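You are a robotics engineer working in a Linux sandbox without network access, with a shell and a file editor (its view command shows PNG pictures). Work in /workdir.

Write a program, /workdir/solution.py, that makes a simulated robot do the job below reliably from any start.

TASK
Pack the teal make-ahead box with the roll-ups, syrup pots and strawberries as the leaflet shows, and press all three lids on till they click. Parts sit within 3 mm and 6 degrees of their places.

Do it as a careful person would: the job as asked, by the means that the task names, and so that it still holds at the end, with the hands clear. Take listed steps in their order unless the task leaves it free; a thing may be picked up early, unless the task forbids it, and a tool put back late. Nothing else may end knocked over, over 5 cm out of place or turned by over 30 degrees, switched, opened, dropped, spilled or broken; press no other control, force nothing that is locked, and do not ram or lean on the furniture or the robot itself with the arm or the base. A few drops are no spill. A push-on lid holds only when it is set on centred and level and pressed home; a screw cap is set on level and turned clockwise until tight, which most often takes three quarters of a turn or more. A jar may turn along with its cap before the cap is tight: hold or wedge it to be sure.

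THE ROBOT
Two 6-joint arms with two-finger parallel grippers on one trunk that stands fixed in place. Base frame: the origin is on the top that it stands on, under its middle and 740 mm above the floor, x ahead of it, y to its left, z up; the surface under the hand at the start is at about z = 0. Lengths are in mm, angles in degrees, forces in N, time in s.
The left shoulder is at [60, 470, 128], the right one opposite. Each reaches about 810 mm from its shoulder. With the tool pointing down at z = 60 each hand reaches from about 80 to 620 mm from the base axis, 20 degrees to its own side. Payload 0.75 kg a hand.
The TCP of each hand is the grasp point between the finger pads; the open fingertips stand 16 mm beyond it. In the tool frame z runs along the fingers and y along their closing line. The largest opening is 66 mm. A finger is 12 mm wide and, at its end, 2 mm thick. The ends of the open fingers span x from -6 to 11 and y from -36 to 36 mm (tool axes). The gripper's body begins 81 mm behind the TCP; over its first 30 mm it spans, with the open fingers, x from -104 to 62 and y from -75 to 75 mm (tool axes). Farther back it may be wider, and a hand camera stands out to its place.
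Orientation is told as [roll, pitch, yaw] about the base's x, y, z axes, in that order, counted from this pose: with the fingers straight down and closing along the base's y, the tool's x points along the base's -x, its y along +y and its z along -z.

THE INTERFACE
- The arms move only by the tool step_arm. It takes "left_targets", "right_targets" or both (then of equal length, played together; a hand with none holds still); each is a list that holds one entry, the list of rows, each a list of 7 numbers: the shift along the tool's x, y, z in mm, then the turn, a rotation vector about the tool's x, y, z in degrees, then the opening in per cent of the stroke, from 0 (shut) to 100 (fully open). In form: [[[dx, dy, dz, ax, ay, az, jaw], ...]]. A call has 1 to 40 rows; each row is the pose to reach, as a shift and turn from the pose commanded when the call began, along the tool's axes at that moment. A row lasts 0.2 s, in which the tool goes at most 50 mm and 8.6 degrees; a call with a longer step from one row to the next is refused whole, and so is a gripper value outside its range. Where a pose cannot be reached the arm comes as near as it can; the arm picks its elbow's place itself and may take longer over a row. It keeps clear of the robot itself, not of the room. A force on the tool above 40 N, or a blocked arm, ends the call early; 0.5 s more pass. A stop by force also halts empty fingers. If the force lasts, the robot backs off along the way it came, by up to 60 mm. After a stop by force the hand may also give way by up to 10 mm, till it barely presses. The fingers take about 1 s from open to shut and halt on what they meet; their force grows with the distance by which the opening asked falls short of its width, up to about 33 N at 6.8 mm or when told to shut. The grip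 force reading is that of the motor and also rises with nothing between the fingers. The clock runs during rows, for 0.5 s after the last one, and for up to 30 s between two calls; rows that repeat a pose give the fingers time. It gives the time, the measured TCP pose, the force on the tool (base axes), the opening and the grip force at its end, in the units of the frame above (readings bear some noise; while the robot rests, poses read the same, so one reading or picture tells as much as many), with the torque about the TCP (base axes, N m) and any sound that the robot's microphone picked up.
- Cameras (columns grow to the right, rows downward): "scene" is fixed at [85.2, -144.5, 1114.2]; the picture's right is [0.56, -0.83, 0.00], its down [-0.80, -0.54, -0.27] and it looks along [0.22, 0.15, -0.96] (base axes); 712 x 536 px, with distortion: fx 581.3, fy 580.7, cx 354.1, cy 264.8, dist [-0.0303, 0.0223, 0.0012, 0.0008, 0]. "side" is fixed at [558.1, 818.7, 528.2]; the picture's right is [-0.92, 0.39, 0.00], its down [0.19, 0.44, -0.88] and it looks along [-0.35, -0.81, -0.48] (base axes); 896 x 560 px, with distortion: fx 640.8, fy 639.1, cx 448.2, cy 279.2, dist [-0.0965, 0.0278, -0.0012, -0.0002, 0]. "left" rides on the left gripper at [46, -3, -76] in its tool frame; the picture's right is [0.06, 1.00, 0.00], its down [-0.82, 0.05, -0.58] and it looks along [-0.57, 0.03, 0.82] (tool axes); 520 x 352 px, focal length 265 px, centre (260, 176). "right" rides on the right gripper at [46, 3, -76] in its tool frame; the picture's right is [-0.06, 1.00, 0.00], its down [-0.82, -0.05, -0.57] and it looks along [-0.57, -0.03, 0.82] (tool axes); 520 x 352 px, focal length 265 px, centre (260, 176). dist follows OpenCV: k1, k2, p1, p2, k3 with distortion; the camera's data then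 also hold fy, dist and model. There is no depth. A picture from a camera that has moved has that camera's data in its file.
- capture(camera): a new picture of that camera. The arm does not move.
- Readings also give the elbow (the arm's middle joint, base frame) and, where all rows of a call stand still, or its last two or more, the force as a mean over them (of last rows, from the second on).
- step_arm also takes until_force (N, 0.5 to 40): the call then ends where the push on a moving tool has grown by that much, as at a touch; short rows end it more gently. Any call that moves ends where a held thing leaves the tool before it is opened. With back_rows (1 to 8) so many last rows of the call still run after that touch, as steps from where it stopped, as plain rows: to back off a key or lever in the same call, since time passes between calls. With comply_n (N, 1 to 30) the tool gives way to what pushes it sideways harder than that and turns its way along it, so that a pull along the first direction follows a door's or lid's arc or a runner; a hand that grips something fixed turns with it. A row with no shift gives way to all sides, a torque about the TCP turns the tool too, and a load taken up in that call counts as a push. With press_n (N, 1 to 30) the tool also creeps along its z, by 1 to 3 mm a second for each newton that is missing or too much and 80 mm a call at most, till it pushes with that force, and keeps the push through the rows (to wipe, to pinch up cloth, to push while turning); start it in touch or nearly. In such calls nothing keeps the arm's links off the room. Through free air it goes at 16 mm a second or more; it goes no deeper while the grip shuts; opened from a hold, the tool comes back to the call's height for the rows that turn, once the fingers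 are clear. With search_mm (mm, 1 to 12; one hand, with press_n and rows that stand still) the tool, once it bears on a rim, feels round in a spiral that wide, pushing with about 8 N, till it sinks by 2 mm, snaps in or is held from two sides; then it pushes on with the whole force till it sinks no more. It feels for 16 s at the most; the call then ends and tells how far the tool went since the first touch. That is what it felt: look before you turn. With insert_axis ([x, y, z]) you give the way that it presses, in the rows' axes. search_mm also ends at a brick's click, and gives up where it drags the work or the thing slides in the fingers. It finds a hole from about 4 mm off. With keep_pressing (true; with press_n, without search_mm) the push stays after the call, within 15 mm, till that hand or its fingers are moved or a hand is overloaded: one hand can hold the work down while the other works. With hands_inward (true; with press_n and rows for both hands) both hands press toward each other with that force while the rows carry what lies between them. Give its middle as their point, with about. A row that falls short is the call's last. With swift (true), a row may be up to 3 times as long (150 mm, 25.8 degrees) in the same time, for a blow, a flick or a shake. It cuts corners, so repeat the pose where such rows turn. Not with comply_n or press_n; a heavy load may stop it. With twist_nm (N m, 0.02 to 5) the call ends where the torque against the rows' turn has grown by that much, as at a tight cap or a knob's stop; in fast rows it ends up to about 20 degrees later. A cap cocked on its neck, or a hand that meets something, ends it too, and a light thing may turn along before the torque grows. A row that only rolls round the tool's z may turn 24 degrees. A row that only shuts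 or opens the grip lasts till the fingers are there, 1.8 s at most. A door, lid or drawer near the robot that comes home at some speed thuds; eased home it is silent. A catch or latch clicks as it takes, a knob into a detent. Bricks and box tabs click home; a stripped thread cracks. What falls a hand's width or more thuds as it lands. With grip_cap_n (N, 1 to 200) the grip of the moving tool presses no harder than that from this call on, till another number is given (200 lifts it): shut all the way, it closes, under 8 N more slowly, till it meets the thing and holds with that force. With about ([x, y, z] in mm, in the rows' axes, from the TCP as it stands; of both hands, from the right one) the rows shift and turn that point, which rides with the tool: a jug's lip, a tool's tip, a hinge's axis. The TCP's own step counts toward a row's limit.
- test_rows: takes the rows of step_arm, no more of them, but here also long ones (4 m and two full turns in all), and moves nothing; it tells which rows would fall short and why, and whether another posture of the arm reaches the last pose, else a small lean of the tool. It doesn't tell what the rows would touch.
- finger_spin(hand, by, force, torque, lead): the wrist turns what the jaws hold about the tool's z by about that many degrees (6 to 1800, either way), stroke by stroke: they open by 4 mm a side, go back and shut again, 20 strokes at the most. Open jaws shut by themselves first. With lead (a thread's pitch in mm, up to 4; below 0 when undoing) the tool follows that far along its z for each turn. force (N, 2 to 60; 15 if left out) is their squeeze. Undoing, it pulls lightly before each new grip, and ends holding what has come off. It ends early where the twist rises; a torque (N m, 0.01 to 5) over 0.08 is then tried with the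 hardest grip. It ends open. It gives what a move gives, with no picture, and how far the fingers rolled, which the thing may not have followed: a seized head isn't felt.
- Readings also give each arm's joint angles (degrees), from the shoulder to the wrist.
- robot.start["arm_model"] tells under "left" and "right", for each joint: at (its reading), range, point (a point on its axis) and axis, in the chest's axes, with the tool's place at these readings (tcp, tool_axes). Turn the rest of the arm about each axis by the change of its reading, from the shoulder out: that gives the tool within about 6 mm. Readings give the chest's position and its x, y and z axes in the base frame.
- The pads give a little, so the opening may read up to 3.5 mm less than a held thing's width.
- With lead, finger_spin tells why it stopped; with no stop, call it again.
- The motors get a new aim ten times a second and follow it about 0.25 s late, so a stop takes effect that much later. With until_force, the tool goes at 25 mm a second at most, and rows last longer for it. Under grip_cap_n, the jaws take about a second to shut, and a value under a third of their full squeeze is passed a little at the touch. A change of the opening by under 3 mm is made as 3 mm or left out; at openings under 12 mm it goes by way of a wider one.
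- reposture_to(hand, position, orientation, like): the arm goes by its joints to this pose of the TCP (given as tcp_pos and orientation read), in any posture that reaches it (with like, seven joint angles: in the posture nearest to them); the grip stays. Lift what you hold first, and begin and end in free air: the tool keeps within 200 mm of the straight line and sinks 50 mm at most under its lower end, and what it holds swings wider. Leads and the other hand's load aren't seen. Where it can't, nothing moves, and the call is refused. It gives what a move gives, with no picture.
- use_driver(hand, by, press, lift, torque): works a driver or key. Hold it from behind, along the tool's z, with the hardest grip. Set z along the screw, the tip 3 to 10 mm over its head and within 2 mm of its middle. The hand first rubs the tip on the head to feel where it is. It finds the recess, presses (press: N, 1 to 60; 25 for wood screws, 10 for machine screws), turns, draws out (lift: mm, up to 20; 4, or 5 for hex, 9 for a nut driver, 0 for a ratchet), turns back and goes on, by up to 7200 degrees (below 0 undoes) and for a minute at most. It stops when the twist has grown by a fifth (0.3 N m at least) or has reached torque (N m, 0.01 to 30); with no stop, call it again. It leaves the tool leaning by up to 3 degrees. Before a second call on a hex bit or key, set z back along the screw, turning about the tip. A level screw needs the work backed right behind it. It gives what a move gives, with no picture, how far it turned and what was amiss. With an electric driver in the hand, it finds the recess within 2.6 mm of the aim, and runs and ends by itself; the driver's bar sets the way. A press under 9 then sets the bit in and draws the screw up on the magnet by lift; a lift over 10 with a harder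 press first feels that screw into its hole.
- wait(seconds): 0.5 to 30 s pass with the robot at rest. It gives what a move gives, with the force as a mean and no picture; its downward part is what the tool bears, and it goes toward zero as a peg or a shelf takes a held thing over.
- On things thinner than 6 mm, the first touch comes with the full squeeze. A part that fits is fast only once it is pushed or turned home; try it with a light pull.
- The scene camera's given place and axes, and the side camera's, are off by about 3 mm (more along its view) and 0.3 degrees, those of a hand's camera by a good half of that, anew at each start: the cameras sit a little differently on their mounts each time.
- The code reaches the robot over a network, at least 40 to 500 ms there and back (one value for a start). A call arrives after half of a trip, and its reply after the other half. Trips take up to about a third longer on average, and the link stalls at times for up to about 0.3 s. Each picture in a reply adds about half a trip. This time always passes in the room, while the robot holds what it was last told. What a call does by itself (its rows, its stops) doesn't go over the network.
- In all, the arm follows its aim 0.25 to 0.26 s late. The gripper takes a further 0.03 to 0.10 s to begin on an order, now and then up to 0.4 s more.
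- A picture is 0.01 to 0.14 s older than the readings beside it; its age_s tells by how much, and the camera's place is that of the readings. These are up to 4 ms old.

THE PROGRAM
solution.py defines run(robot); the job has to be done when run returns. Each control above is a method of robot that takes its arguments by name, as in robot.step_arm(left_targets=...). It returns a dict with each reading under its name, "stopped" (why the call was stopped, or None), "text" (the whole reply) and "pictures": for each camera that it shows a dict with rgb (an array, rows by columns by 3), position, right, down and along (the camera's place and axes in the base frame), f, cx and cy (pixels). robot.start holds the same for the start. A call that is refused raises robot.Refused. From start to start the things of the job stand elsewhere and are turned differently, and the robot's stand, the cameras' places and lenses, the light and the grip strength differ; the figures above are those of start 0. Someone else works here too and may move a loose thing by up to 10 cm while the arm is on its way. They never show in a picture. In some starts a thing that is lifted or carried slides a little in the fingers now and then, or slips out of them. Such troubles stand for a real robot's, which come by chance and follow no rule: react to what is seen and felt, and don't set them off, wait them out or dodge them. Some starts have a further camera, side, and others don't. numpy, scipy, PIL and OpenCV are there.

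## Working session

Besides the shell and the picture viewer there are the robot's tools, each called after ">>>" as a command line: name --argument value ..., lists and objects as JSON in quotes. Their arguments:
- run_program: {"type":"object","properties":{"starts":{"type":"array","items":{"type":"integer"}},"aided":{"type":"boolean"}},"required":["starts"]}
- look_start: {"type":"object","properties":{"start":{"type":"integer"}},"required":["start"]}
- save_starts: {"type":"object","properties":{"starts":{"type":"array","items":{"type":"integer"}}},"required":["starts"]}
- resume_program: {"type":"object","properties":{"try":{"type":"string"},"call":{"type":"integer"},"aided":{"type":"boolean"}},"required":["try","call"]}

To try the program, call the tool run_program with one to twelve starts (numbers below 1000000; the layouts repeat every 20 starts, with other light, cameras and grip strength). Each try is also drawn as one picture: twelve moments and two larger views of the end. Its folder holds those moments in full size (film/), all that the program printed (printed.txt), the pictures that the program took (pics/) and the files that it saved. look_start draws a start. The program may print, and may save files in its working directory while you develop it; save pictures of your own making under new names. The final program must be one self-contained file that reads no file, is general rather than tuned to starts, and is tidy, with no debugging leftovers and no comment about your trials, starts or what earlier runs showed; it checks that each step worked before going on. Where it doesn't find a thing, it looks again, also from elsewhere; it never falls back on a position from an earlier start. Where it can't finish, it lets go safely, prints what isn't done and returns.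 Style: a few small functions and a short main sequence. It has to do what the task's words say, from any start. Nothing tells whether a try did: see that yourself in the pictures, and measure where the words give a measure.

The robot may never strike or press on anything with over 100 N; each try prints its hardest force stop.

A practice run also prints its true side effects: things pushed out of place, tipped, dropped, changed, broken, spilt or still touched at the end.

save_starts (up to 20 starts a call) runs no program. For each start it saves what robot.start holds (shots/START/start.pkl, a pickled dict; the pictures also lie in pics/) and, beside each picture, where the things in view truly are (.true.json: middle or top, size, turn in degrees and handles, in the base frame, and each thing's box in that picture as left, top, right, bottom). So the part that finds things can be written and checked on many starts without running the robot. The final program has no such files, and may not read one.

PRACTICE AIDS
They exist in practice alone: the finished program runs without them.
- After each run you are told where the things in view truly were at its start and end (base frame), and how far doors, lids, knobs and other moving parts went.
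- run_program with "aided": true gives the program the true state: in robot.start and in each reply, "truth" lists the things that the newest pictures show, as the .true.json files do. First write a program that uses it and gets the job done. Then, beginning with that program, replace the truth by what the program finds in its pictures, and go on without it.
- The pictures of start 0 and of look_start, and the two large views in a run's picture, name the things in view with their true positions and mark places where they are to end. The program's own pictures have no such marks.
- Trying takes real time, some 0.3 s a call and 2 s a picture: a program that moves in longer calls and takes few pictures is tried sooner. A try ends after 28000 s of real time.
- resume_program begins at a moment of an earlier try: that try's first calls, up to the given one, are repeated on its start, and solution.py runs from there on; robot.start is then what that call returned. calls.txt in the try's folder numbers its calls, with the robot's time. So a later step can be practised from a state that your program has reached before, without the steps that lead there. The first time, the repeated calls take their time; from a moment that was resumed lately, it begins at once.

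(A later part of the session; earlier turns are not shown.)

```bash
cd /workdir && cat dev/why.py dev/rebuild.py dev/dbg.py; ls; ls tries 2>/dev/null | tail -20
```

```text
"""why.py RUN kind looks: candidates and fits for a kind in logged looks"""
exec(open('/workdir/dev/rebuild.py').read())
log=loadlog(args[0]); L={l['n']:l for l in log if l['kind']=='look'}; kind=KIND[args[1]]; ims=[]
for n in map(int,args[2].split(',')):
    l=L[n]; room=rebuild(log,l); shot=room.capture(l['name']); cam=shot.camera.place()
    for t in room.things:
        if t.kind is kind: t.lose(); thing=t
    P=likely_places(shot.view,cam,kind)
    for u in truths(l,kind):
        d=[norm(np.array(p[:2])-u['centre'][:2]) for p in P]; k=int(np.argmin(d)) if d else -1
        s=f"look {n} true {u['centre']} rank {k}/{len(P)} d {d[k] if d else 0:.0f}"
        for name,g in (('cand',room.standing(kind,*P[k])),('true',room.standing(kind,*u['centre'][:2],u['yaw']))):
            thing.rest(g,kind.doubt(5,.4,.2)); f=room.fit(shot,thing)
            s+=f" | {name} "+('-' if f is None else '%.2f/%.2f len %.0f at %s'%(f.share,f.score,f.length,(cam@f.pose)[:3,3].round(0)))
            if f and name=='cand':
                v=shot.view; o=Outline(v,kind.shape,f.pose); c=v.pixels(carried(f.pose,kind.shape.bounds.mean(0))); r=max(25,abs(o.pixels-c).max()*1.4); z=150/r
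                M=np.array([[z,0,150-z*c[0]],[0,z,150-z*c[1]]]); im=cv2.warpAffine(np.clip(v.image,0,255).astype(np.uint8)[:,:,::-1],M,(300,300),flags=cv2.INTER_CUBIC); ims.append(im.copy())
                off,st=o.evidence(v,kind.tints,7); tot=(st*np.exp(-.5*(off/np.hypot(.6,o.play)[:,None])**2)).sum(1); cc=np.minimum(tot/np.where(o.outer,.6,.45),1)
                for p,q in zip(o.pixels,cc): cv2.circle(im,tuple(np.round((M@[*p,1])*4).astype(int)),6,(0,int(255*q),int(255*(1-q))),-1,shift=2)
                ims.append(im)
        print(s)
tile(ims,4)
import sys; _b=sys.argv[1:]; sys.argv=['x']; exec(open('/workdir/dev/scene.py').read().split("if __name__=='__main__'")[0]); args=_b
def rebuild(log,l):
    fake=Fake(log); room=Room(fake); room.belief.doubt*=0.002
    for s,arm in room.arms.items():
        P,o,ang,err,mount=l['arms'][s]; arm.errors=err; arm.opening=o; arm.take_reading(joint_frames(s,ang)[-1]); room.cameras[s].pose=mount
    if l['name']=='scene': room.cameras['scene'].pose=l['cam']
    for n,T,side,ok in l['things']:
        t=next(t for t in room.things if t.kind.name==n and not t.known)
        t.rest(T,t.kind.doubt(1,.5,.3),room.arms[side] if side else None); t.known=True; t.ok=ok
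    fake.capture=lambda camera: {'pictures':{camera:picture(l)}}
    return room
def runs(pats):
    seen=set()
    for pat in pats:
        for f in sorted(glob.glob(f'/workdir/runs/{pat}*/log.pkl')):
            run=f.split('/')[-2]; st=run.split('start')[1]
            if st not in seen: seen.add(st); yield run
def truths(l,kind): return [u for u in l['truth'] or [] if NAMES.get(u['name']) is kind]


# ================================================================ development only
import os, pickle, time, builtins, traceback
np.set_printoptions(precision=2, suppress=True, linewidth=200)
NAMES = {'make-ahead box': BOX, 'long divider': LONG, 'short divider': SHORT, 'roll-up rack': RACK, 'french toast roll-up': ROLL,
         'syrup pot': POT, 'syrup pot lid': CAP, 'garnish strawberry': BERRY, 'make-ahead box lid': LID}
DBG = dict(n=0, log=[], fits=[], truth=None, room=None, calls=0, reply=None)
LOGF = open(os.environ.get('TRACE', 'trace.txt'), 'w')
def say(*a, **k): builtins.print(*a, file=LOGF, **k); LOGF.flush()
def print(*a): builtins.print(*a); say('\nPRINT', *a)
def truth_of(r):
    t = r.get('truth')
    return None if t is None else (t['things'] if isinstance(t, dict) else t)
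def true_pose(t):
    k = NAMES[t['name']]
    return level(t['centre'][0], t['centre'][1], t['centre'][2] - (k.top + k.bottom) / 2, t['yaw'])
def show(T): return '(%.1f %.1f %.1f | %.1f tilt %.1f)' % (*T[:3, 3], heading(T), np.degrees(np.arccos(min(1, abs(T[2, 2])))))
def packed(r):
    r = dict(r); r['pictures'] = {n: {**p, 'rgb': cv2.imencode('.png', p['rgb'][:, :, ::-1])[1]} for n, p in r.get('pictures', {}).items()}
    return r
class Spy:
    def __init__(s, r): s.r = r; s.Refused = r.Refused; s.start = r.start; DBG['log'].append(dict(kind='start', r=packed(r.start)))
    def step_arm(s, **k):
        DBG['calls'] += 1; DBG['reply'] = r = s.r.step_arm(**k); DBG['log'].append(dict(kind='step', k=k, r=packed(r))); return r
    def capture(s, camera):
        DBG['calls'] += 1; r = s.r.capture(camera=camera); DBG['truth'] = truth_of(r); q = packed(r); DBG['pic'] = q['pictures'][camera]
        DBG['log'].append(dict(kind='capture', camera=camera, r=q)); return r
_send = Arm.send
def send(self, aims, **o):
    try: _send(self, aims, **o)
    finally:
        r = DBG['reply']; s = self.side
        extra = [l for l in r['text'].split('\n') if l and not l.startswith(('left_', 'right_', 'chest', 'clock', 'stops so far', 'left joints', 'right joints'))]
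        say(f"\n  #{DBG['calls']} t={r['clock']:.0f} {s[0]} {show(self.pose)} o{self.opening} F{r[s + '_contact_force']} g{r[s + '_grasp_force']}", o or '', r['stopped'] or '', extra or '', end='')
        DBG['log'].append(dict(kind='move', side=s, r={k: v for k, v in r.items() if k not in ('pictures', 'truth')}, aim=self.aim, way=self.way.copy(), pose=self.pose))
Arm.send = send
_move = Arm.move
def move(self, *goals, **o):
    _move(self, *goals, **o); say(' miss', self.miss(goals[-1]).round(1), end=''); DBG['log'][-1]['goal'] = goals[-1]; DBG['log'][-1]['opt'] = o
Arm.move = move
_measure = Room.measure
_fit = Room.fit
def fit(self, *a):
    f = _fit(self, *a); DBG.setdefault('each', []).append(f); return f
Room.fit = fit
def measure(self, shot, thing, slacks=()):
    DBG['each'] = []; before = thing.place(); ok = _measure(self, shot, thing, slacks)
    each = ' '.join('-' if f is None else '%.2f/%.2f/%.0f' % (f.share, f.score, f.surprise) for f in DBG['each'])
    if ok is not None or slacks or DBG['each'][0]: DBG['fits'].append((thing, ok, twist(inv(before) @ thing.place()), each if slacks or not ok else ''))
    return ok
Room.measure = measure
def record(self, name):
    cam = self.cameras[name]
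    jpg = DBG['pic']['rgb']
    DBG['log'].append(dict(kind='look', n=DBG['n'], name=name, png=jpg, pic={k: v for k, v in DBG['pic'].items() if k != 'rgb'}, cam=cam.place(), truth=DBG['truth'],
                           things=[(t.kind.name, t.place(), t.parent.side if isinstance(t.parent, Arm) else None, {f[0]: f[1] for f in DBG['fits']}.get(t)) for t in self.known()],
                           arms={s: (a.place(), a.opening, a.angles, a.errors, self.cameras[s].pose) for s, a in self.arms.items()}))
_look = Room.look
def look(self, name, *a, **k):
    DBG['fits'] = []; t0 = time.process_time(); lost = [t for t in a if not t.known]; out = _look(self, name, *a, **k); DBG['n'] += 1
    cam = self.cameras[name]; txt = []
    for thing, ok, d, focus in DBG['fits']:
        s = f"{thing.kind.name}{'' if ok else ' NO' if ok is not None else ' ??'}" + (f' <{focus}>' if focus else '')
        if abs(d).max() > 1.2: s += ' d' + str(d.round(1))
        c = [true_pose(t) for t in DBG['truth'] or [] if NAMES.get(t['name']) is thing.kind]
        if c and ok:
            P = thing.place(); T = min(c, key=lambda T: norm(T[:3, 3] - P[:3, 3])); e = P[:3, 3] - T[:3, 3]
            y = 0 if thing.kind.turns is ROUND else wrap(heading(P) - heading(T), 360 / len(thing.kind.turns))
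            if abs(e).max() > 3 or abs(y) > 2.5: s += ' ERR(%.1f %.1f %.1f|%.1f)' % (*e, y)
        if s != thing.kind.name: txt.append(s)
    txt += [f"SOUGHT {t.kind.name} {show(t.place()) if t.known else 'MISSING'}" for t in lost]
    say(f"\nLOOK {DBG['n']} #{DBG['calls']} {name} {time.process_time() - t0:.1f}s:", '; '.join(txt), end='')
    record(self, name)
    return out
Room.look = look
_cal = Room.calibrate_arm
def cal(self, arm):
    DBG['fits'] = []; scores = []; f0 = Room.fit
    def spy(s, *a): f = f0(s, *a); scores.append('-' if f is None else '%.2f/%.2f/%.0f' % (f.share, f.score, f.surprise)); return f
    Room.fit = spy
    try: ok = _cal(self, arm)
    finally: Room.fit = f0
    DBG['n'] += 1; say(f"\nLOOK {DBG['n']} #{DBG['calls']} {arm.side} 0s: CAL <{ok} {' '.join(scores)}>", end=''); record(self, arm.side)
    return ok
Room.calibrate_arm = cal
def _wrap(name):
    f = globals()[name]
    def g(*a, **k):
        say(f"\n-- {name}", *[x.kind.name for x in a if isinstance(x, (Seat, Thing))], *[x.side for x in a if isinstance(x, Arm)], end='')
        return f(*a, **k)
    globals()[name] = g
for _n in ('fill', 'approach', 'grasp', 'shift', 'carry', 'insert', 'let_go', 'press', 'recover'): _wrap(_n)
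_lower = lower
def lower(room, arm, seat, turn, height):
    _lower(room, arm, seat, turn, height); say(' OFF', seat.offset().round(1), end='')
_filled = Seat.filled
def filled(self, margin=0):
    ok = _filled(self, margin)
    if margin and ok: return ok
    say(f"\nCHECK {self.kind.name} {ok} offset {self.offset()} tries {self.tries} rel {twist(inv(self.place()) @ self.thing.place()).round(1)}", end='')
    B = [true_pose(t) for t in DBG['truth'] or [] if t['name'] == 'make-ahead box']
    c = [t for t in DBG['truth'] or [] if NAMES.get(t['name']) is self.kind]
    if B and c and self.base and self.tries:
        t = min(c, key=lambda t: norm(t['centre'] - self.thing.place()[:3, 3])); say(' TRUE in box', show(inv(B[0]) @ true_pose(t)), t['tilt'], end='')
    return ok
Seat.filled = filled
_run = run
def run(robot):
    try: _run(Spy(robot))
    except Exception: print(traceback.format_exc())
    finally: pickle.dump(DBG['log'], open(os.environ.get('LOG', 'log.pkl'), 'wb'))
dev
pics
runs
shots
solution.py
start0
trace.txt
w
```

```bash
cd /workdir && python3 dev/why.py 043_start97 "long divider" 1,45,46,50,61; grep -n "LOOK\|PRINT" runs/043_start97/trace.txt | cut -c1-220 | head -90
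```

```text
look 1 true [205.0, -293.0, 23.0] rank 1/103 d 7 | cand 0.69/0.70 len 161 at [ 209. -287.   -0.] | true 0.72/0.70 len 161 at [ 208. -287.    0.]
look 45 true [205.0, -293.0, 23.0] rank 0/50 d 71 | cand - | true -
look 46 true [205.0, -293.0, 23.0] rank 14/36 d 270 | cand - | true -
look 50 true [205.0, -293.0, 23.0] rank 1/64 d 58 | cand 0.25/0.28 len 174 at [ 211. -234.    0.] | true 0.51/0.55 len 89 at [ 211. -291.    0.]
look 61 true [205.0, -293.0, 23.0] rank 0/63 d 19 | cand 0.47/0.51 len 209 at [ 210. -273.    0.] | true 0.63/0.68 len 145 at [ 211. -291.    0.]
6:LOOK 1 #7 scene 19.7s: SOUGHT tray (366.5 299.9 0.0 | 90.2 tilt 0.0); SOUGHT tray (368.6 -310.7 0.0 | 90.3 tilt 0.0); SOUGHT box (359.7 2.5 0.0 | -1.0 tilt 0.0); SOUGHT box lid (418.2 -309.2 4.3 | 90.1 tilt 0.0); SOUGH
8:LOOK 2 #9 left 0s: CAL <True 0.95/0.83/1 0.94/0.83/0 0.95/0.83/1>
10:LOOK 3 #11 left 0s: CAL <True 0.87/0.77/5 0.88/0.77/1 0.87/0.77/5>
12:LOOK 4 #13 left 0s: CAL <True 0.92/0.79/0 0.92/0.79/0 0.92/0.79/0>
14:LOOK 5 #15 left 0s: CAL <True 0.71/0.67/1 0.71/0.66/0 0.71/0.67/1>
16:LOOK 6 #17 left 0.5s: box ERR(10.9 6.0 -0.1|1.0); rack d[ 2.3 -2.6  0.  -0.   0.   0.6] ERR(4.4 8.2 0.2|1.3); roll-up d[-1.  -4.3  1.4  0.  -0.   1.5] ERR(7.8 5.8 -0.6|2.0); roll-up d[ 1.6 -3.6  1.  -0.   0.   1. ] ER
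19:LOOK 7 #20 right 0s: CAL <True 0.75/0.72/6 0.76/0.72/3 0.75/0.72/6>
21:LOOK 8 #22 right 0s: CAL <True 0.87/0.75/3 0.89/0.77/1 0.87/0.75/3>
23:LOOK 9 #24 right 0s: CAL <True 0.91/0.76/1 0.90/0.76/1 0.91/0.76/1>
25:LOOK 10 #26 right 0s: CAL <True 0.94/0.83/9 0.92/0.84/1 0.94/0.83/9>
27:LOOK 11 #28 right 0.2s: box ERR(4.9 2.9 -0.2|0.3); box lid d[-3.6 -3.4 -0.  -0.   0.   0.9] ERR(6.5 2.2 -0.2|1.0); pot lid d[ 3.8 -5.7  0.  -0.  -0.   0. ] ERR(6.9 0.4 0.6|0.0); short divider d[-3.6 -3.3 -0.  -0.1  0.
30:LOOK 12 #31 right 0.2s: short divider ERR(-34.1 -27.6 -4.0|2.7); pot lid <0.96/0.94/1 0.96/0.94/1> d[-2.  -4.6  0.   0.   0.   0. ]
32:LOOK 13 #33 left 0.3s: long divider NO <0.03/0.03/0 0.03/0.03/0 0.03/0.03/0>
34:LOOK 14 #35 left 1.8s: SOUGHT long divider MISSING
38:LOOK 15 #40 left 1.6s: SOUGHT long divider MISSING
40:LOOK 16 #42 right 2.3s: box ERR(4.8 2.8 -0.2|0.2); box lid ERR(6.2 1.8 -0.3|0.8); rack ERR(2.6 3.4 0.1|0.5); roll-up ERR(3.7 2.3 -0.4|0.9); roll-up ERR(3.7 3.7 -1.1|0.4); roll-up ERR(3.6 3.6 -0.6|0.5); roll-up ERR(4.0
42:LOOK 17 #44 left 1.4s: box ERR(4.8 2.7 -0.2|0.2); SOUGHT long divider MISSING
44:LOOK 18 #46 left 1.8s: box ERR(5.4 2.5 -0.2|0.1); SOUGHT long divider MISSING
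46:LOOK 19 #48 left 1.8s: long divider ERR(20.0 583.3 4.3|-1.7); SOUGHT long divider (225.0 290.3 4.3 | 90.3 tilt 0.0)
48:LOOK 20 #51 left 2.3s: rack ERR(3.8 3.1 0.2|0.4); roll-up ERR(4.2 2.6 0.3|0.8); roll-up ERR(4.2 3.4 0.0|0.9); strawberry ERR(4.0 2.5 0.4|-1.2); strawberry ERR(3.5 2.2 0.5|-1.1); syrup pot ERR(3.3 2.0 -0.2|0.0); syrup 
50:LOOK 21 #53 right 2.2s: box ERR(5.3 2.7 -0.1|0.1); rack ERR(3.7 3.1 0.2|0.4); roll-up ERR(4.2 2.5 0.2|0.7); roll-up ERR(4.4 3.2 -0.2|0.8); strawberry ERR(4.1 2.3 0.4|-1.0); strawberry ERR(3.6 2.0 0.4|-0.7); syrup pot 
52:LOOK 22 #55 left 2.0s: box ERR(4.9 2.6 -0.1|0.1); box lid ERR(6.0 1.7 -0.3|0.8); roll-up ERR(3.6 2.7 0.3|0.7); roll-up ERR(3.8 3.1 -0.6|0.7); roll-up ERR(3.6 2.8 -0.3|0.5); roll-up ERR(3.6 2.8 0.1|0.6); pot lid ERR(5.
54:LOOK 23 #57 left 2.2s: rack ERR(3.5 2.8 0.2|0.3); roll-up ERR(3.7 2.7 0.4|0.7); roll-up ?? <0.48/0.47/0>; strawberry ERR(3.6 2.3 0.4|-1.4); strawberry ERR(3.2 2.1 0.4|-0.9); syrup pot ERR(3.1 1.6 -0.2|0.0); SOUGHT lon
56:LOOK 24 #59 left 2.1s: box ERR(4.6 2.9 -0.1|0.1); rack ERR(2.8 3.2 0.2|0.4); roll-up ERR(3.3 3.2 0.4|0.7); roll-up ERR(3.4 3.7 -0.2|0.8); roll-up ERR(3.4 3.4 -0.2|0.6); pot lid ERR(3.8 1.5 0.5|0.0); strawberry ERR(3.3
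58:LOOK 25 #61 right 2.4s: box ERR(4.6 2.9 0.0|0.1); box lid ERR(6.2 1.9 -0.4|0.8); rack ERR(2.8 3.2 0.2|0.4); roll-up ERR(3.3 3.1 0.4|0.7); roll-up ERR(3.6 3.5 -0.4|0.8); roll-up ERR(3.5 3.3 -0.3|0.6); roll-up ERR(3.4 3
60:LOOK 26 #63 right 1.9s: box ERR(4.5 3.2 0.1|0.1); rack ERR(2.7 3.4 0.2|0.4); roll-up ERR(3.2 3.3 0.5|0.6); roll-up ERR(3.5 3.8 -0.2|0.8); roll-up ERR(3.3 3.6 0.1|0.6); roll-up ERR(3.4 3.4 0.2|0.6); strawberry ERR(3.3 
62:LOOK 27 #65 right 1.8s: box ERR(4.2 3.0 0.0|0.1); box lid ERR(5.8 1.7 -0.3|0.7); pot lid ERR(3.5 1.5 0.5|0.0); short divider ERR(-33.7 -26.3 -4.0|2.4); long divider ERR(43.5 63.3 4.3|-1.9); SOUGHT long divider (248.5 
64:LOOK 28 #67 right 2.0s: box ERR(4.2 3.1 0.1|0.1); box lid ERR(6.0 1.8 -0.4|0.7); rack ERR(2.7 3.2 0.2|0.3); roll-up ERR(3.2 3.2 0.5|0.6); roll-up ERR(3.5 3.6 -0.2|0.8); roll-up ERR(3.2 3.5 0.2|0.5); roll-up ERR(3.3 3.
66:LOOK 29 #69 left 2.0s: rack ERR(2.4 3.3 0.2|0.3); SOUGHT long divider MISSING
68:LOOK 30 #71 left 2.1s: box ERR(4.2 3.4 0.0|0.1); rack ERR(2.5 3.5 0.2|0.3); roll-up ERR(2.9 3.4 0.6|0.6); roll-up ERR(3.3 3.9 -0.2|0.8); roll-up ERR(3.0 3.7 0.2|0.5); roll-up ERR(3.1 3.3 0.2|0.6); long divider ERR(113
70:LOOK 31 #73 left 1.9s: box ERR(4.3 3.2 0.0|0.1); rack ERR(2.7 3.3 0.2|0.3); roll-up ERR(3.1 3.2 0.6|0.5); roll-up ERR(3.5 3.6 -0.2|0.9); roll-up ERR(3.1 3.5 0.4|0.5); roll-up ERR(3.2 3.2 0.4|0.6); strawberry ERR(3.1 2
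75:LOOK 32 #76 left 0.4s: box <0.98/0.85/1 0.98/0.86/0> ERR(4.3 3.1 0.0|0.1); roll-up ERR(3.2 3.1 0.5|0.4); roll-up ERR(3.5 3.7 -0.1|0.8); roll-up ERR(3.2 3.6 0.4|0.5); strawberry ERR(3.3 2.8 0.3|-1.2); long divider NO <
77:LOOK 33 #78 left 0.3s: box <0.94/0.82/1 0.95/0.89/3> ERR(4.4 3.1 0.1|0.1); roll-up ERR(3.2 3.0 0.6|0.4); roll-up ERR(3.5 3.7 -0.2|0.8); roll-up NO <0.34/0.34/2>; long divider NO <0.12/0.14/1>
82:LOOK 34 #81 left 0.3s: box <0.92/0.90/0 0.93/0.90/1> ERR(4.4 3.1 0.1|0.0); roll-up ERR(3.1 3.0 0.7|0.3); roll-up NO <0.14/0.14/0>; long divider NO <0.16/0.16/0>
86:LOOK 35 #85 left 0.3s: box <0.85/0.85/0 0.85/0.85/0> ERR(5.4 2.3 2.3|0.6); roll-up ERR(3.1 3.0 0.7|0.3); roll-up NO <0.16/0.16/0>; long divider NO <0.12/0.13/0>
91:LOOK 36 #88 left 0.2s: box <0.97/0.97/1 0.98/0.98/0> ERR(3.5 1.5 3.1|0.8)
92:LOOK 37 #89 right 0.5s: box <0.96/0.90/7 0.95/0.90/1> d[-0.2  0.8 -1.3  0.8  0.1  0.1] ERR(4.2 1.8 1.8|0.9); roll-up ERR(3.5 3.7 -0.2|0.8)
95:LOOK 38 #92 left 0.2s: box <0.96/0.96/0 0.96/0.96/0> ERR(3.6 2.4 2.0|0.7)
96:LOOK 39 #93 right 0.5s: box <0.92/0.78/4 0.91/0.82/0> ERR(3.7 2.1 1.7|0.7); roll-up ERR(3.5 3.7 -0.2|0.8)
99:LOOK 40 #96 left 0.2s: box <0.98/0.98/0 0.98/0.98/0>
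100:LOOK 41 #97 right 0.4s: box <0.94/0.77/3 0.96/0.85/0> ERR(3.0 1.6 1.8|0.8); roll-up ERR(3.5 3.7 -0.2|0.8) OFF [1.2 3.9 0.2]
107:LOOK 42 #102 left 0.4s: box <0.97/0.86/1 0.97/0.86/1>; roll-up ERR(3.4 2.8 0.7|0.3); roll-up ?? <0.48/0.48/1>; roll-up ERR(3.5 3.3 0.4|0.5); roll-up ERR(3.6 3.1 0.6|0.6); strawberry ERR(3.6 2.5 0.3|-1.0); long divide
109:LOOK 43 #104 left 0.4s: box <0.95/0.90/0 0.95/0.89/0>; roll-up ERR(3.4 2.9 0.8|0.3); roll-up NO <0.32/0.33/0>; roll-up ERR(3.4 3.4 0.5|0.5); roll-up ERR(3.6 3.1 0.4|0.6); strawberry ERR(3.6 2.5 0.3|-0.9); long divide
114:LOOK 44 #106 left 0.5s: rack ERR(3.1 3.2 0.2|0.3); roll-up ERR(3.3 2.9 0.7|0.3); roll-up ?? <0.43/0.43/1>; roll-up ERR(3.3 3.5 0.6|0.5); roll-up ERR(3.5 3.2 0.6|0.6); strawberry ERR(3.5 2.5 0.3|-0.9); strawberry ERR(
115:PRINT Setback: the long divider is not where it was
119:LOOK 45 #108 left 2.2s: box ERR(3.0 1.7 -0.1|-0.4); box lid ERR(6.3 1.6 -0.4|0.7); rack ERR(3.0 3.2 0.2|0.3); roll-up ERR(3.3 2.9 0.8|0.4); roll-up ERR(3.3 3.5 0.7|0.5); roll-up ERR(3.5 3.2 0.7|0.6); strawberry ERR(3
121:LOOK 46 #110 left 2.2s: rack ERR(3.0 3.3 0.2|0.3); roll-up ERR(3.2 2.9 0.8|0.4); roll-up ERR(3.6 3.7 -0.1|0.8); roll-up ERR(3.3 3.5 0.6|0.5); roll-up ERR(3.4 3.2 0.7|0.6); strawberry ERR(3.4 2.5 0.3|-1.0); long divid
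124:LOOK 47 #112 left 0.4s: box ERR(3.2 1.5 -0.2|-0.4); roll-up ERR(3.1 3.0 0.8|0.4); roll-up ?? <0.50/0.50/1>; roll-up ERR(3.1 3.6 0.7|0.5); roll-up ERR(3.2 3.3 0.8|0.6); strawberry ERR(3.3 2.5 0.3|-0.8); long divider N
125:PRINT Setback: the long divider is not where it was
129:LOOK 48 #114 left 1.6s: box ERR(3.4 1.4 -0.3|-0.4); box lid ERR(6.3 1.8 -0.4|0.8); rack ERR(2.9 3.3 0.3|0.3); roll-up ERR(3.1 3.0 0.9|0.4); roll-up ERR(3.1 3.6 0.8|0.5); roll-up ERR(3.2 3.3 0.8|0.6); strawberry ERR(3
133:LOOK 49 #119 left 1.7s: box ERR(3.5 1.3 -0.3|-0.4); SOUGHT long divider MISSING
135:LOOK 50 #121 right 2.3s: box ERR(3.4 1.5 -0.2|-0.4); box lid ERR(6.4 1.6 -0.4|0.7); rack ERR(3.1 3.3 0.3|0.3); roll-up ERR(3.3 2.9 0.9|0.4); roll-up ERR(3.7 3.7 0.0|0.7); roll-up ERR(3.2 3.5 0.8|0.5); roll-up ERR(3.4
137:LOOK 51 #123 left 1.7s: SOUGHT long divider MISSING
139:LOOK 52 #125 left 2.1s: box ERR(3.6 1.5 -0.3|-0.4); box lid ERR(6.3 1.6 -0.4|0.7); roll-up ERR(3.2 2.9 0.9|0.4); roll-up ERR(3.6 3.6 0.1|0.8); roll-up ERR(3.1 3.5 0.8|0.5); roll-up ERR(3.3 3.2 0.9|0.6); pot lid ERR(5
141:LOOK 53 #127 left 2.1s: box ERR(3.7 1.5 -0.3|-0.4); rack ERR(3.0 3.4 0.3|0.3); roll-up ERR(3.2 3.0 0.9|0.4); roll-up ERR(3.5 3.7 0.1|0.8); roll-up ERR(3.1 3.5 0.8|0.5); roll-up ERR(3.2 3.3 0.9|0.6); long divider ERR(
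143:LOOK 54 #129 left 2.2s: box ERR(3.7 1.5 -0.3|-0.4); rack ERR(3.0 3.4 0.3|0.3); roll-up ERR(3.2 3.0 0.9|0.4); roll-up ERR(3.5 3.7 0.0|0.8); roll-up ERR(3.0 3.6 0.9|0.5); roll-up ERR(3.2 3.3 1.0|0.6); strawberry ERR(3.
147:LOOK 55 #132 left 0.5s: box ERR(3.8 1.5 -0.3|-0.3); roll-up ERR(3.1 3.0 0.9|0.4); roll-up ERR(3.5 3.6 0.0|0.7); roll-up ERR(3.0 3.6 0.9|0.5); roll-up ERR(3.1 3.3 1.0|0.6); strawberry ERR(3.3 2.6 0.3|-0.7); long divid
148:PRINT Setback: the long divider is not where it was
152:LOOK 56 #134 left 2.2s: box ERR(3.9 1.4 -0.3|-0.3); box lid ERR(6.3 1.7 -0.4|0.7); rack ERR(3.0 3.4 0.3|0.2); roll-up ERR(3.1 3.0 0.9|0.4); roll-up ERR(3.0 3.6 0.9|0.5); roll-up ERR(3.1 3.3 1.0|0.6); strawberry ERR(3
154:LOOK 57 #136 left 2.1s: box ERR(3.9 1.4 -0.3|-0.3); rack ERR(3.0 3.4 0.3|0.3); roll-up ERR(3.1 3.0 0.9|0.4); roll-up ERR(3.5 3.6 0.0|0.7); roll-up ERR(3.0 3.6 0.9|0.5); roll-up ERR(3.1 3.3 1.0|0.6); strawberry ERR(3.
157:LOOK 58 #138 left 0.5s: box ERR(3.9 1.4 -0.3|-0.3); roll-up ERR(3.1 3.0 0.9|0.4); roll-up NO <0.24/0.25/0>; roll-up ERR(2.9 3.6 1.0|0.5); roll-up ERR(3.0 3.3 1.1|0.6); strawberry ERR(3.3 2.6 0.2|-0.8); long divider N
158:PRINT Setback: the long divider is not where it was
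162:LOOK 59 #140 left 1.7s: box ERR(3.9 1.4 -0.4|-0.3); box lid ERR(6.3 1.7 -0.4|0.8); rack ERR(3.0 3.4 0.4|0.2); roll-up ERR(3.1 3.0 0.9|0.4); roll-up ERR(3.0 3.6 1.0|0.5); roll-up ERR(3.0 3.3 1.2|0.6); strawberry ERR(3
166:LOOK 60 #145 left 1.7s: box ERR(3.9 1.4 -0.4|-0.3); SOUGHT long divider MISSING
168:LOOK 61 #147 right 2.3s: box ERR(3.9 1.5 -0.3|-0.3); box lid ERR(6.5 1.6 -0.4|0.8); rack ERR(3.1 3.4 0.4|0.2); roll-up ERR(3.1 3.0 0.9|0.4); roll-up ERR(3.6 3.7 0.1|0.7); roll-up ERR(3.0 3.6 1.0|0.5); roll-up ERR(3.1
170:LOOK 62 #149 left 1.7s: SOUGHT long divider MISSING
172:LOOK 63 #151 left 2.1s: box ERR(4.0 1.5 -0.4|-0.3); box lid ERR(6.4 1.6 -0.4|0.8); roll-up ERR(3.1 3.1 0.9|0.4); roll-up ERR(3.5 3.7 0.1|0.7); roll-up ERR(3.0 3.6 1.0|0.5); roll-up ERR(3.1 3.3 1.1|0.6); pot lid ERR(5
174:LOOK 64 #153 left 1.9s: box ERR(4.0 1.5 -0.4|-0.3); rack ERR(3.0 3.5 0.4|0.2); roll-up ERR(3.1 3.1 0.9|0.4); roll-up ERR(3.5 3.7 0.1|0.7); roll-up ERR(2.9 3.6 1.0|0.5); roll-up ERR(3.0 3.4 1.2|0.6); long divider ERR(
176:LOOK 65 #155 left 2.2s: box ERR(4.0 1.5 -0.4|-0.3); rack ERR(3.0 3.6 0.4|0.2); roll-up ERR(3.1 3.1 0.9|0.4); roll-up ERR(3.5 3.7 0.1|0.7); roll-up ERR(2.9 3.6 1.0|0.5); roll-up ERR(3.0 3.4 1.2|0.6); strawberry ERR(3.
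180:LOOK 66 #158 left 0.5s: box ERR(4.0 1.5 -0.4|-0.3); rack ERR(3.0 3.6 0.4|0.2); roll-up ERR(3.1 3.1 0.9|0.4); roll-up NO <0.27/0.28/1>; roll-up ERR(2.9 3.6 1.1|0.5); roll-up ERR(3.0 3.4 1.2|0.6); strawberry ERR(3.2 2.
181:PRINT Setback: the long divider is not where it was
185:LOOK 67 #160 left 2.1s: box ERR(4.0 1.5 -0.4|-0.3); box lid ERR(6.5 1.6 -0.4|0.8); rack ERR(3.1 3.6 0.4|0.2); roll-up ERR(3.1 3.1 0.9|0.4); roll-up ERR(3.0 3.6 1.1|0.5); roll-up ERR(3.1 3.4 1.3|0.6); strawberry ERR(3
187:LOOK 68 #162 left 2.3s: box ERR(4.0 1.5 -0.4|-0.3); rack ERR(3.1 3.6 0.4|0.2); roll-up ERR(3.1 3.1 0.9|0.4); roll-up ERR(3.6 3.7 0.2|0.7); roll-up ERR(3.0 3.6 1.1|0.5); roll-up ERR(3.1 3.4 1.3|0.6); strawberry ERR(3.
190:LOOK 69 #164 left 0.5s: box ERR(4.1 1.4 -0.4|-0.3); roll-up ERR(3.1 3.1 1.0|0.4); roll-up ERR(3.6 3.7 0.2|0.7); roll-up ERR(2.9 3.6 1.2|0.5); roll-up ERR(3.0 3.3 1.3|0.6); strawberry ERR(3.3 2.7 0.2|-0.8); long divid
191:PRINT Setback: the long divider is not where it was
195:LOOK 70 #166 left 1.7s: box ERR(4.1 1.4 -0.5|-0.3); box lid ERR(6.5 1.5 -0.4|0.8); rack ERR(3.2 3.6 0.4|0.2); roll-up ERR(3.1 3.1 1.0|0.4); roll-up ERR(3.0 3.6 1.2|0.5); roll-up ERR(3.1 3.3 1.3|0.6); strawberry ERR(3
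199:LOOK 71 #171 left 1.6s: box ERR(4.1 1.4 -0.5|-0.3); SOUGHT long divider MISSING
201:LOOK 72 #173 right 2.2s: box ERR(4.0 1.5 -0.4|-0.3); box lid ERR(6.5 1.5 -0.4|0.8); rack ERR(3.2 3.6 0.5|0.2); roll-up ERR(3.2 3.1 1.0|0.4); roll-up ERR(3.7 3.7 0.2|0.7); roll-up ERR(3.0 3.6 1.1|0.5); roll-up ERR(3.1
203:LOOK 73 #175 right 2.3s: box ERR(4.0 1.5 -0.4|-0.3); box lid ERR(6.6 1.5 -0.4|0.8); rack ERR(3.3 3.6 0.5|0.2); roll-up ERR(3.2 3.1 1.0|0.4); roll-up ERR(3.7 3.7 0.3|0.7); roll-up ERR(3.1 3.6 1.2|0.5); roll-up ERR(3.2
205:LOOK 74 #177 left 1.9s: box ERR(4.1 1.5 -0.4|-0.3); box lid ERR(6.6 1.4 -0.5|0.8); roll-up ERR(3.2 3.1 1.0|0.4); roll-up ERR(3.7 3.7 0.3|0.7); roll-up ERR(3.0 3.6 1.2|0.5); roll-up ERR(3.1 3.4 1.3|0.6); pot lid ERR(5
207:LOOK 75 #179 left 2.0s: box ERR(4.1 1.5 -0.4|-0.3); rack ERR(3.3 3.7 0.5|0.2); roll-up ERR(3.2 3.2 1.0|0.4); roll-up ERR(3.7 3.7 0.3|0.7); roll-up ERR(3.0 3.6 1.2|0.5); roll-up ERR(3.1 3.4 1.3|0.6); long divider ERR(
209:LOOK 76 #181 left 2.3s: box ERR(4.1 1.5 -0.4|-0.3); rack ERR(3.2 3.7 0.5|0.2); roll-up ERR(3.2 3.2 1.0|0.4); roll-up ERR(3.7 3.7 0.3|0.7); roll-up ERR(3.0 3.6 1.2|0.5); roll-up ERR(3.1 3.4 1.3|0.6); strawberry ERR(3.
213:LOOK 77 #184 left 0.5s: box ERR(4.1 1.5 -0.4|-0.3); roll-up ERR(3.2 3.2 1.0|0.4); roll-up ERR(3.7 3.7 0.3|0.7); roll-up ERR(3.0 3.6 1.2|0.5); roll-up ERR(3.1 3.4 1.3|0.6); strawberry ERR(3.4 2.8 0.1|-0.8); long divid
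215:LOOK 78 #186 left 0.4s: box ERR(4.1 1.5 -0.4|-0.3); roll-up ERR(3.2 3.1 1.0|0.3); roll-up ERR(3.7 3.7 0.3|0.7); roll-up ERR(3.0 3.6 1.3|0.5); roll-up ERR(3.1 3.3 1.4|0.5); long divider <0.67/0.61/1 0.67/0.61/2> d[ 0.
220:LOOK 79 #189 left 0.3s: box ERR(4.1 1.4 -0.4|-0.3); roll-up ERR(3.2 3.0 1.0|0.3); roll-up ERR(3.7 3.6 0.3|0.7); roll-up ERR(3.0 3.5 1.3|0.5); long divider <0.66/0.55/1 0.66/0.55/2> d[ 0.3 -0.  -3.3  0.6  1.3 -0.2] ER
223:PRINT Setback: the long divider is not between the fingers
231:LOOK 80 #196 left 0.4s: box ERR(4.1 1.4 -0.4|-0.3); roll-up ERR(3.2 3.0 1.0|0.3); roll-up ERR(3.7 3.6 0.3|0.7); roll-up ERR(3.0 3.5 1.3|0.5); roll-up ERR(3.1 3.3 1.4|0.5); strawberry ERR(3.4 2.7 0.1|-0.7); long divid
233:LOOK 81 #198 left 0.4s: box ERR(4.1 1.4 -0.4|-0.3); roll-up ERR(3.2 3.0 0.9|0.3); roll-up ERR(3.7 3.5 0.3|0.7); roll-up ERR(2.9 3.5 1.4|0.5); roll-up ERR(3.1 3.2 1.4|0.5); long divider <0.70/0.65/0 0.70/0.65/1> d[ 0.
238:LOOK 82 #201 left 0.3s: box ERR(4.2 1.4 -0.4|-0.3); roll-up ERR(3.2 2.9 1.0|0.3); roll-up ERR(3.7 3.5 0.3|0.6); roll-up ERR(3.0 3.4 1.4|0.5); long divider <0.55/0.55/1 0.68/0.59/1> d[ 0.2 -0.1 -2.   0.3  0.9 -0.1] ER
241:PRINT Setback: the long divider is not between the fingers
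```

View /workdir/w/s.png

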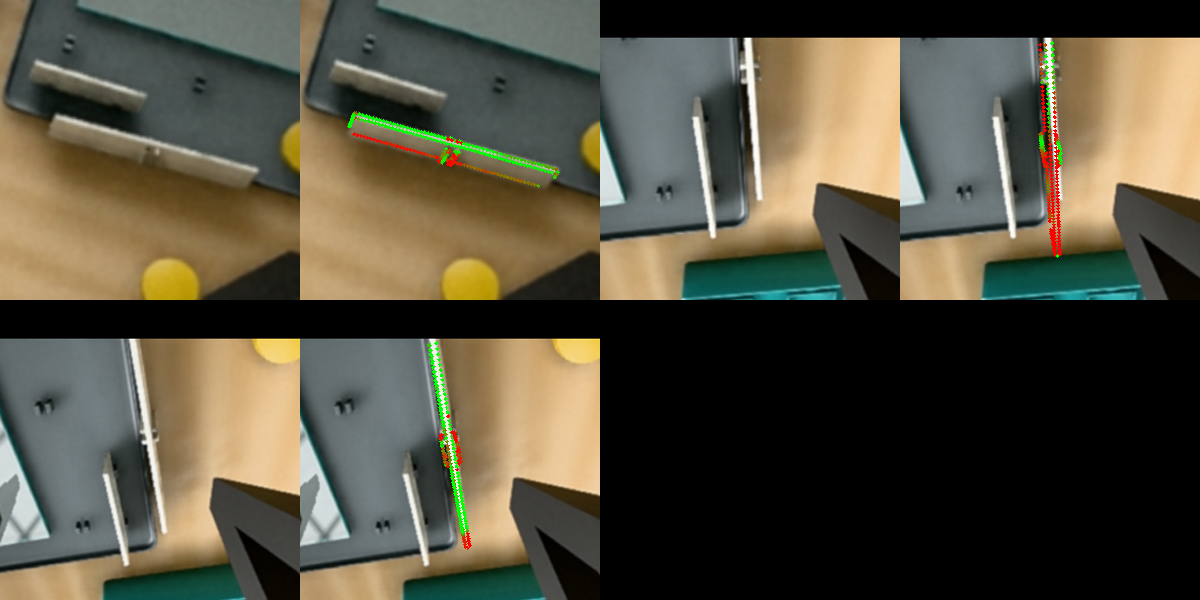

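```bash
cd /workdir && ls -t dev/*.py dev/*.sh | head -70 | tr '\n' ' '; echo; for f in dev/seek*.py dev/scene.py; do echo "== $f"; cat $f; done | cut -c1-220 | head -120; ls runs | tail -40 | tr '\n' ' '; df -h /workdir | tail -1
```

```text
dev/ex_off.py dev/ex_creep.py dev/mountdiff.py dev/creep3.py dev/creep2.py dev/creep.py dev/berrytrue.py dev/score.py dev/final.py dev/leaf4.py dev/leaf5.py dev/ortho3.py dev/drift.py dev/ortho2.py dev/ortho.py dev/story.py dev/ex_roll2.py dev/heldno.py dev/wig.py dev/heldtrue.py dev/rollgrip.py dev/settle2.py dev/breach.py dev/btilt.py dev/berry.py dev/release.py dev/leaf3.py dev/leaf2.py dev/leaf.py dev/checks.py dev/inner.py dev/relbias.py dev/pots4.py dev/pots3.py dev/pots2.py dev/tray2.py dev/stats.py dev/calrep.py dev/calres.py dev/calfit.py dev/caldata.py dev/cal55.py dev/tray.py dev/ov.py dev/pots.py dev/multi2.py dev/why.py dev/surv2.py dev/dbg.py dev/multi.py dev/surv.py dev/hints.py dev/seen.py dev/heap.py dev/case.py dev/recall.py dev/lag3.py dev/ins.py dev/lag2.py dev/lag.py dev/jl.py dev/p125.py dev/rebuild.py dev/potpic.py dev/potdbg.py dev/scene.py dev/byaw.py dev/bias.py dev/graze.py dev/settle.py 
== dev/seek*.py
== dev/scene.py
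"""scene.py RUNPREFIX... : offline search in the first scene picture"""
import sys; a=sys.argv[1:]; sys.argv=['x']; exec(open('/workdir/dev/lv.py').read().split("if __name__")[0])
NAMES = {'make-ahead box': BOX, 'long divider': LONG, 'short divider': SHORT, 'roll-up rack': RACK, 'french toast roll-up': ROLL,
         'syrup pot': POT, 'syrup pot lid': CAP, 'garnish strawberry': BERRY, 'make-ahead box lid': LID}
def unpack(r): return {**r,'pictures':{n:{**p,'rgb':cv2.imdecode(p['rgb'],1)[:,:,::-1].copy()} for n,p in r['pictures'].items()}}
class Fake:
    def __init__(s,log): s.start=unpack(log[0]['r']); s.cap=next(l['r'] for l in log if l['kind']=='capture' and l['camera']=='scene')
    def capture(s,camera): return unpack(s.cap)
def scene_room(run):
    log=loadlog(run); fake=Fake(log); room=Room(fake)
    l=next(l for l in log if l['kind']=='look')
    for s,arm in room.arms.items(): arm.take_reading(l['arms'][s][0])
    return room,fake
def report(room,truth):
    out=[]
    for t in room.things:
        if t.kind is TRAY:
            if not t.known: out.append('tray MISSING')
            continue
        if not t.known: out.append(t.kind.name+' MISSING'); continue
        c=[u for u in truth if NAMES.get(u['name']) is t.kind]
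        if not c: out.append(t.kind.name+' notruth'); continue
        u=min(c,key=lambda u:norm(u['centre'][:2]-t.place()[:2,3])); e=norm(u['centre'][:2]-t.place()[:2,3])
        y=0 if t.kind.turns is ROUND else wrap(heading(t.place())-u['yaw'],360/len(t.kind.turns))
        if e>13 or abs(y)>15: out.append('%s off %.0f %.0f'%(t.kind.name,e,y))
    return out
if __name__=='__main__':
    seen=set()
    for pat in a:
        for f in sorted(glob.glob(f'/workdir/runs/{pat}*/log.pkl')):
            run=f.split('/')[-2]; st=run.split('start')[1]
            if st in seen: continue
            seen.add(st); room,fake=scene_room(run); room.look('scene',*room.things)
            tr=fake.cap.get('truth'); tr=tr['things'] if isinstance(tr,dict) else tr
            print(run,report(room,tr or []),flush=True)
037_start74 037_start77 037_start78 037_start79 037_start80 037_start81 037_start82 038_start60 038_start72 038_start79 039_start83 039_start84 039_start85 039_start86 039_start87 039_start88 039_start89 039_start90 039_start91 039_start92 039_start93 039_start94 040_start92 041_start92 042_start85 042_start86 042_start91 042_start92 043_start100 043_start101 043_start102 043_start103 043_start104 043_start105 043_start85 043_start95 043_start96 043_start97 043_start98 043_start99 /dev/vda        252G   20G   62G  25% /cat: 'dev/seek*.py': No such file or directory
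```

```bash
cd /workdir && for f in dev/recall.py dev/inner.py dev/hints.py dev/surv2.py; do echo "== $f"; cat $f; done | cut -c1-240; python3 dev/lv.py 043_start97 1 1 1.6 >/dev/null
```

```text
== dev/recall.py
"""recall.py build | test : hand-camera search of things taken out of the belief"""
exec(open('/workdir/dev/rebuild.py').read())
import random, time, collections
if args[0]=='build':
    random.seed(0); cases=[]
    for run in runs(args[1:]):
        log=loadlog(run); L=[l for l in log if l['kind']=='look' and l['name']!='scene' and l['n']>9 and not any(t[2]==l['name'] for t in l['things'])]
        small=[log[0],next(l for l in log if l['kind']=='capture' and l['camera']=='scene')]
        for kind in KINDS[1:]:
            good=[]; away=[]
            for l in L:
                v=None; room=None
                for u in truths(l,kind):
                    c=carried(inv(l['cam']),u['centre']); 
                    if c[2]<1: continue
                    px=c[:2]/c[2]*265+(260,176); B=[t[1] for t in l['things'] if t[0]=='box']
                    inbox=kind is not BOX and B and (abs(carried(inv(B[0]),u['centre'])[:2])<(115,93)).all()
                    if 170<norm(c)<400 and abs(px[0]-260)<75 and 25<px[1]<290 and not inbox and u['centre'][2]<35: good.append((l,u))
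                if not truths(l,kind): away.append((l,None))
            for l,u in random.sample(good,min(2,len(good)))+random.sample(away,min(1,len(away))): cases.append((run,small,l,kind.name,u))
    pickle.dump(cases,open('/workdir/w/recall.pkl','wb')); print(collections.Counter((c[3],c[4] is None) for c in cases))
else:
    cases=pickle.load(open('/workdir/w/recall.pkl','rb')); R=collections.defaultdict(collections.Counter); bad=[]; t0=time.time()
    for a in args[1:]:
        if '=' in a: exec(a)
    only=[a for a in args[1:] if '=' not in a]
    for i,(run,small,l,name,u) in enumerate(cases):
        if only and name not in only: continue
        kind=KIND[name]; room=rebuild(small,l); mine=[t for t in room.things if t.kind is kind]
        if u:
            near=[t for t in mine if t.known and norm(t.place()[:2,3]-u['centre'][:2])<25]
            t=near[0] if near else next((t for t in mine if not t.known),None)
        else: t=mine[0]
        if t is None or t.held(): continue
        if kind is BOX and any(o.known and o is not t and o.kind is not TRAY and t.covers(o.place()) for o in room.things): continue
        t.origin=t.place() if i%2 and kind is not BOX else None
        t.lose(); shot=room.capture(l['name']); room.seek(shot,t)
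        def right(u): return norm(t.place()[:2,3]-u['centre'][:2])<20 and (kind.turns is ROUND or abs(wrap(heading(t.place())-u['yaw'],360/len(kind.turns)))<15)
        r=('ok' if any(map(right,truths(l,kind))) else 'WRONG') if t.known else 'missed' if u else 'none'
        R[name][r]+=1
        if r in('missed','WRONG'): bad.append((i,run,l['n'],name,r,t.place()[:3,3].round().tolist() if t.known else '',u and u['centre']))
    for n,c in R.items(): print(n,dict(c))
    for b in bad: print(b)
    print(time.time()-t0)
== dev/inner.py
"""residual shifts of the box's inner features, from logged looks"""
import sys; a=sys.argv[1:]; sys.argv=['x']; exec(open('/workdir/dev/lv.py').read().split("if __name__")[0])
ring = wall(rounded(21.65, 21.65, 21.65, [(0, 1), (0, 10.9), (-2.15, 10.9), (-2.15, 1)], 4))
G={}
for s in SIGNS:
    G[f'ribs9 {s}']=[block((9 + k * 2.6, 9 + k * 5.45), (s * 83.3, s * 91), (1, 42.5)) for k in SIGNS]
    G[f'ring {s}']=[p+(83.5,s*47,0) for p in ring]
    G[f'cradle {s}']=[block((17, 58), (s * y - 1.43, s * y + 1.43), (1, 13)) for y in (20.55, 73.55)]
    G[f'end {s}']=[block((56.6, 59.4), (s * 19.4, s * 74.7), (1, 13.01))]
G['ribs106']=[block((106, 113), (s * 2.6, s * 5.45), (1, 42.5)) for s in SIGNS]
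G['walls']=BOX.solids[:16]
G={k:(Shape(v),v) for k,v in G.items()}
rest={k:Shape([s for s in BOX.solids[:-1] if not any(s.shape==t.shape and np.allclose(s,t) for t in v[1])]) for k,v in G.items()}
R={k:[] for k in G}
for pat in a:
  for f in sorted(glob.glob(f'/workdir/runs/{pat}*/log.pkl')):
    run=f.split('/')[-2]; n=0
    for l in looks(run).values():
        if l['name']=='scene' or l['n']<14: continue
        b=[t for t in l['things'] if t[0]=='box']
        if not b or b[0][3] is not True or b[0][2]: continue
        B=b[0][1]; inside=[t for t in l['things'] if t[0] not in('box','tray') and not t[2] and (abs((inv(B)@t[1])[:2,3])<(115,93)).all()]
        if any(t[0] in('strawberry','syrup pot','box lid') for t in inside): continue
        if n>25: break
        n+=1
        v=View(picture(l)); back=inv(l['cam']); T=back@B
        cov=[(KIND[nm].body,back@P,.7) for nm,P,*_ in l['things'] if nm not in('box','tray')]+[(Shape(both_fingers(FINGER,q[1])+HAND,100),back@q[0],1.) for q in l['arms'].values()]
        for k,(sh,_) in G.items():
            fit=match(v,sh,[lambda c:0*c[...,0]] if k!='walls' else [teal],T,variances(1.5,1.5,.3,.01,.01,.05),cov+[(rest[k],T,-.3)])
            if fit and fit.score>.3:
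                d=twist(inv(T)@fit.pose); e=inv(T)[:3,3]
                R[k].append((*d[:3],fit.information[0,0],fit.information[1,1],*e))
for k,v in R.items():
    v=np.array(v)
    if len(v)==0: continue
    def wm(x,w): return (x*w).sum()/w.sum()
    s='%-10s n%3d dx %.2f dy %.2f dz %.2f |'%(k,len(v),wm(v[:,0],v[:,3]),wm(v[:,1],v[:,4]),v[:,2].mean())
    c=G[k][0].bounds.mean(0)
    for name,m in (('eye -x',v[:,5]<c[0]-30),('eye +x',v[:,5]>c[0]+30)):
        if m.sum()>3: s+='  %s n%d dx %.2f sd %.2f'%(name,m.sum(),wm(v[m,0],v[m,3]),v[m,0].std())
    print(s)
== dev/hints.py
exec(open('/workdir/dev/rebuild.py').read())
for run in runs(args):
    room,fake=scene_room(run); shot=room.capture('scene'); tr=fake.cap.get('truth'); tr=tr['things'] if isinstance(tr,dict) else tr
    print('==',run)
    for t in room.things:
        S=room.sightings(shot,t)
        if t.kind in (POT,LONG,SHORT):
            c=[u for u in tr if NAMES.get(u['name']) is t.kind]
            print('  ',t.kind.name,' '.join('%.2f%s(%.0f@%.0f,%.0f)'%(s.score,'*'*bool(s.sure),min(norm(u['centre'][:2]-s.place[:2,3]) for u in c),*s.place[:2,3]) for s in S[:4]))
        best=next((s for s in S if s.sure),None)
        if best: t.rest(best.place,best.doubt); t.known=True
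== dev/surv2.py
import sys; exec(open('/workdir/dev/surv.py').read().rsplit('\nif __name__',1)[0])
for run in allruns(args):
    D=digest(run); room,rob=prepared(D); out=[]; again=[]
    for ns in ((2,3,4),(6,7,8)):
        agreed=0
        for n in ns*3:
            l=D['looks'][n-1]; goto(room,rob,l); ok=room.calibrate_arm(room.arms[l['name']]); agreed=agreed+1 if ok else 1; out.append('+' if ok else '-')
            if agreed==3: break
        out.append(' ')
    for n in (2,3,4,6,7,8):
        l=D['looks'][n-1]; goto(room,rob,l); again.append(fs(room.fit(room.capture(l['name']),room.box)))
    print(run,''.join(out),' | ',' '.join(again),flush=True)
```

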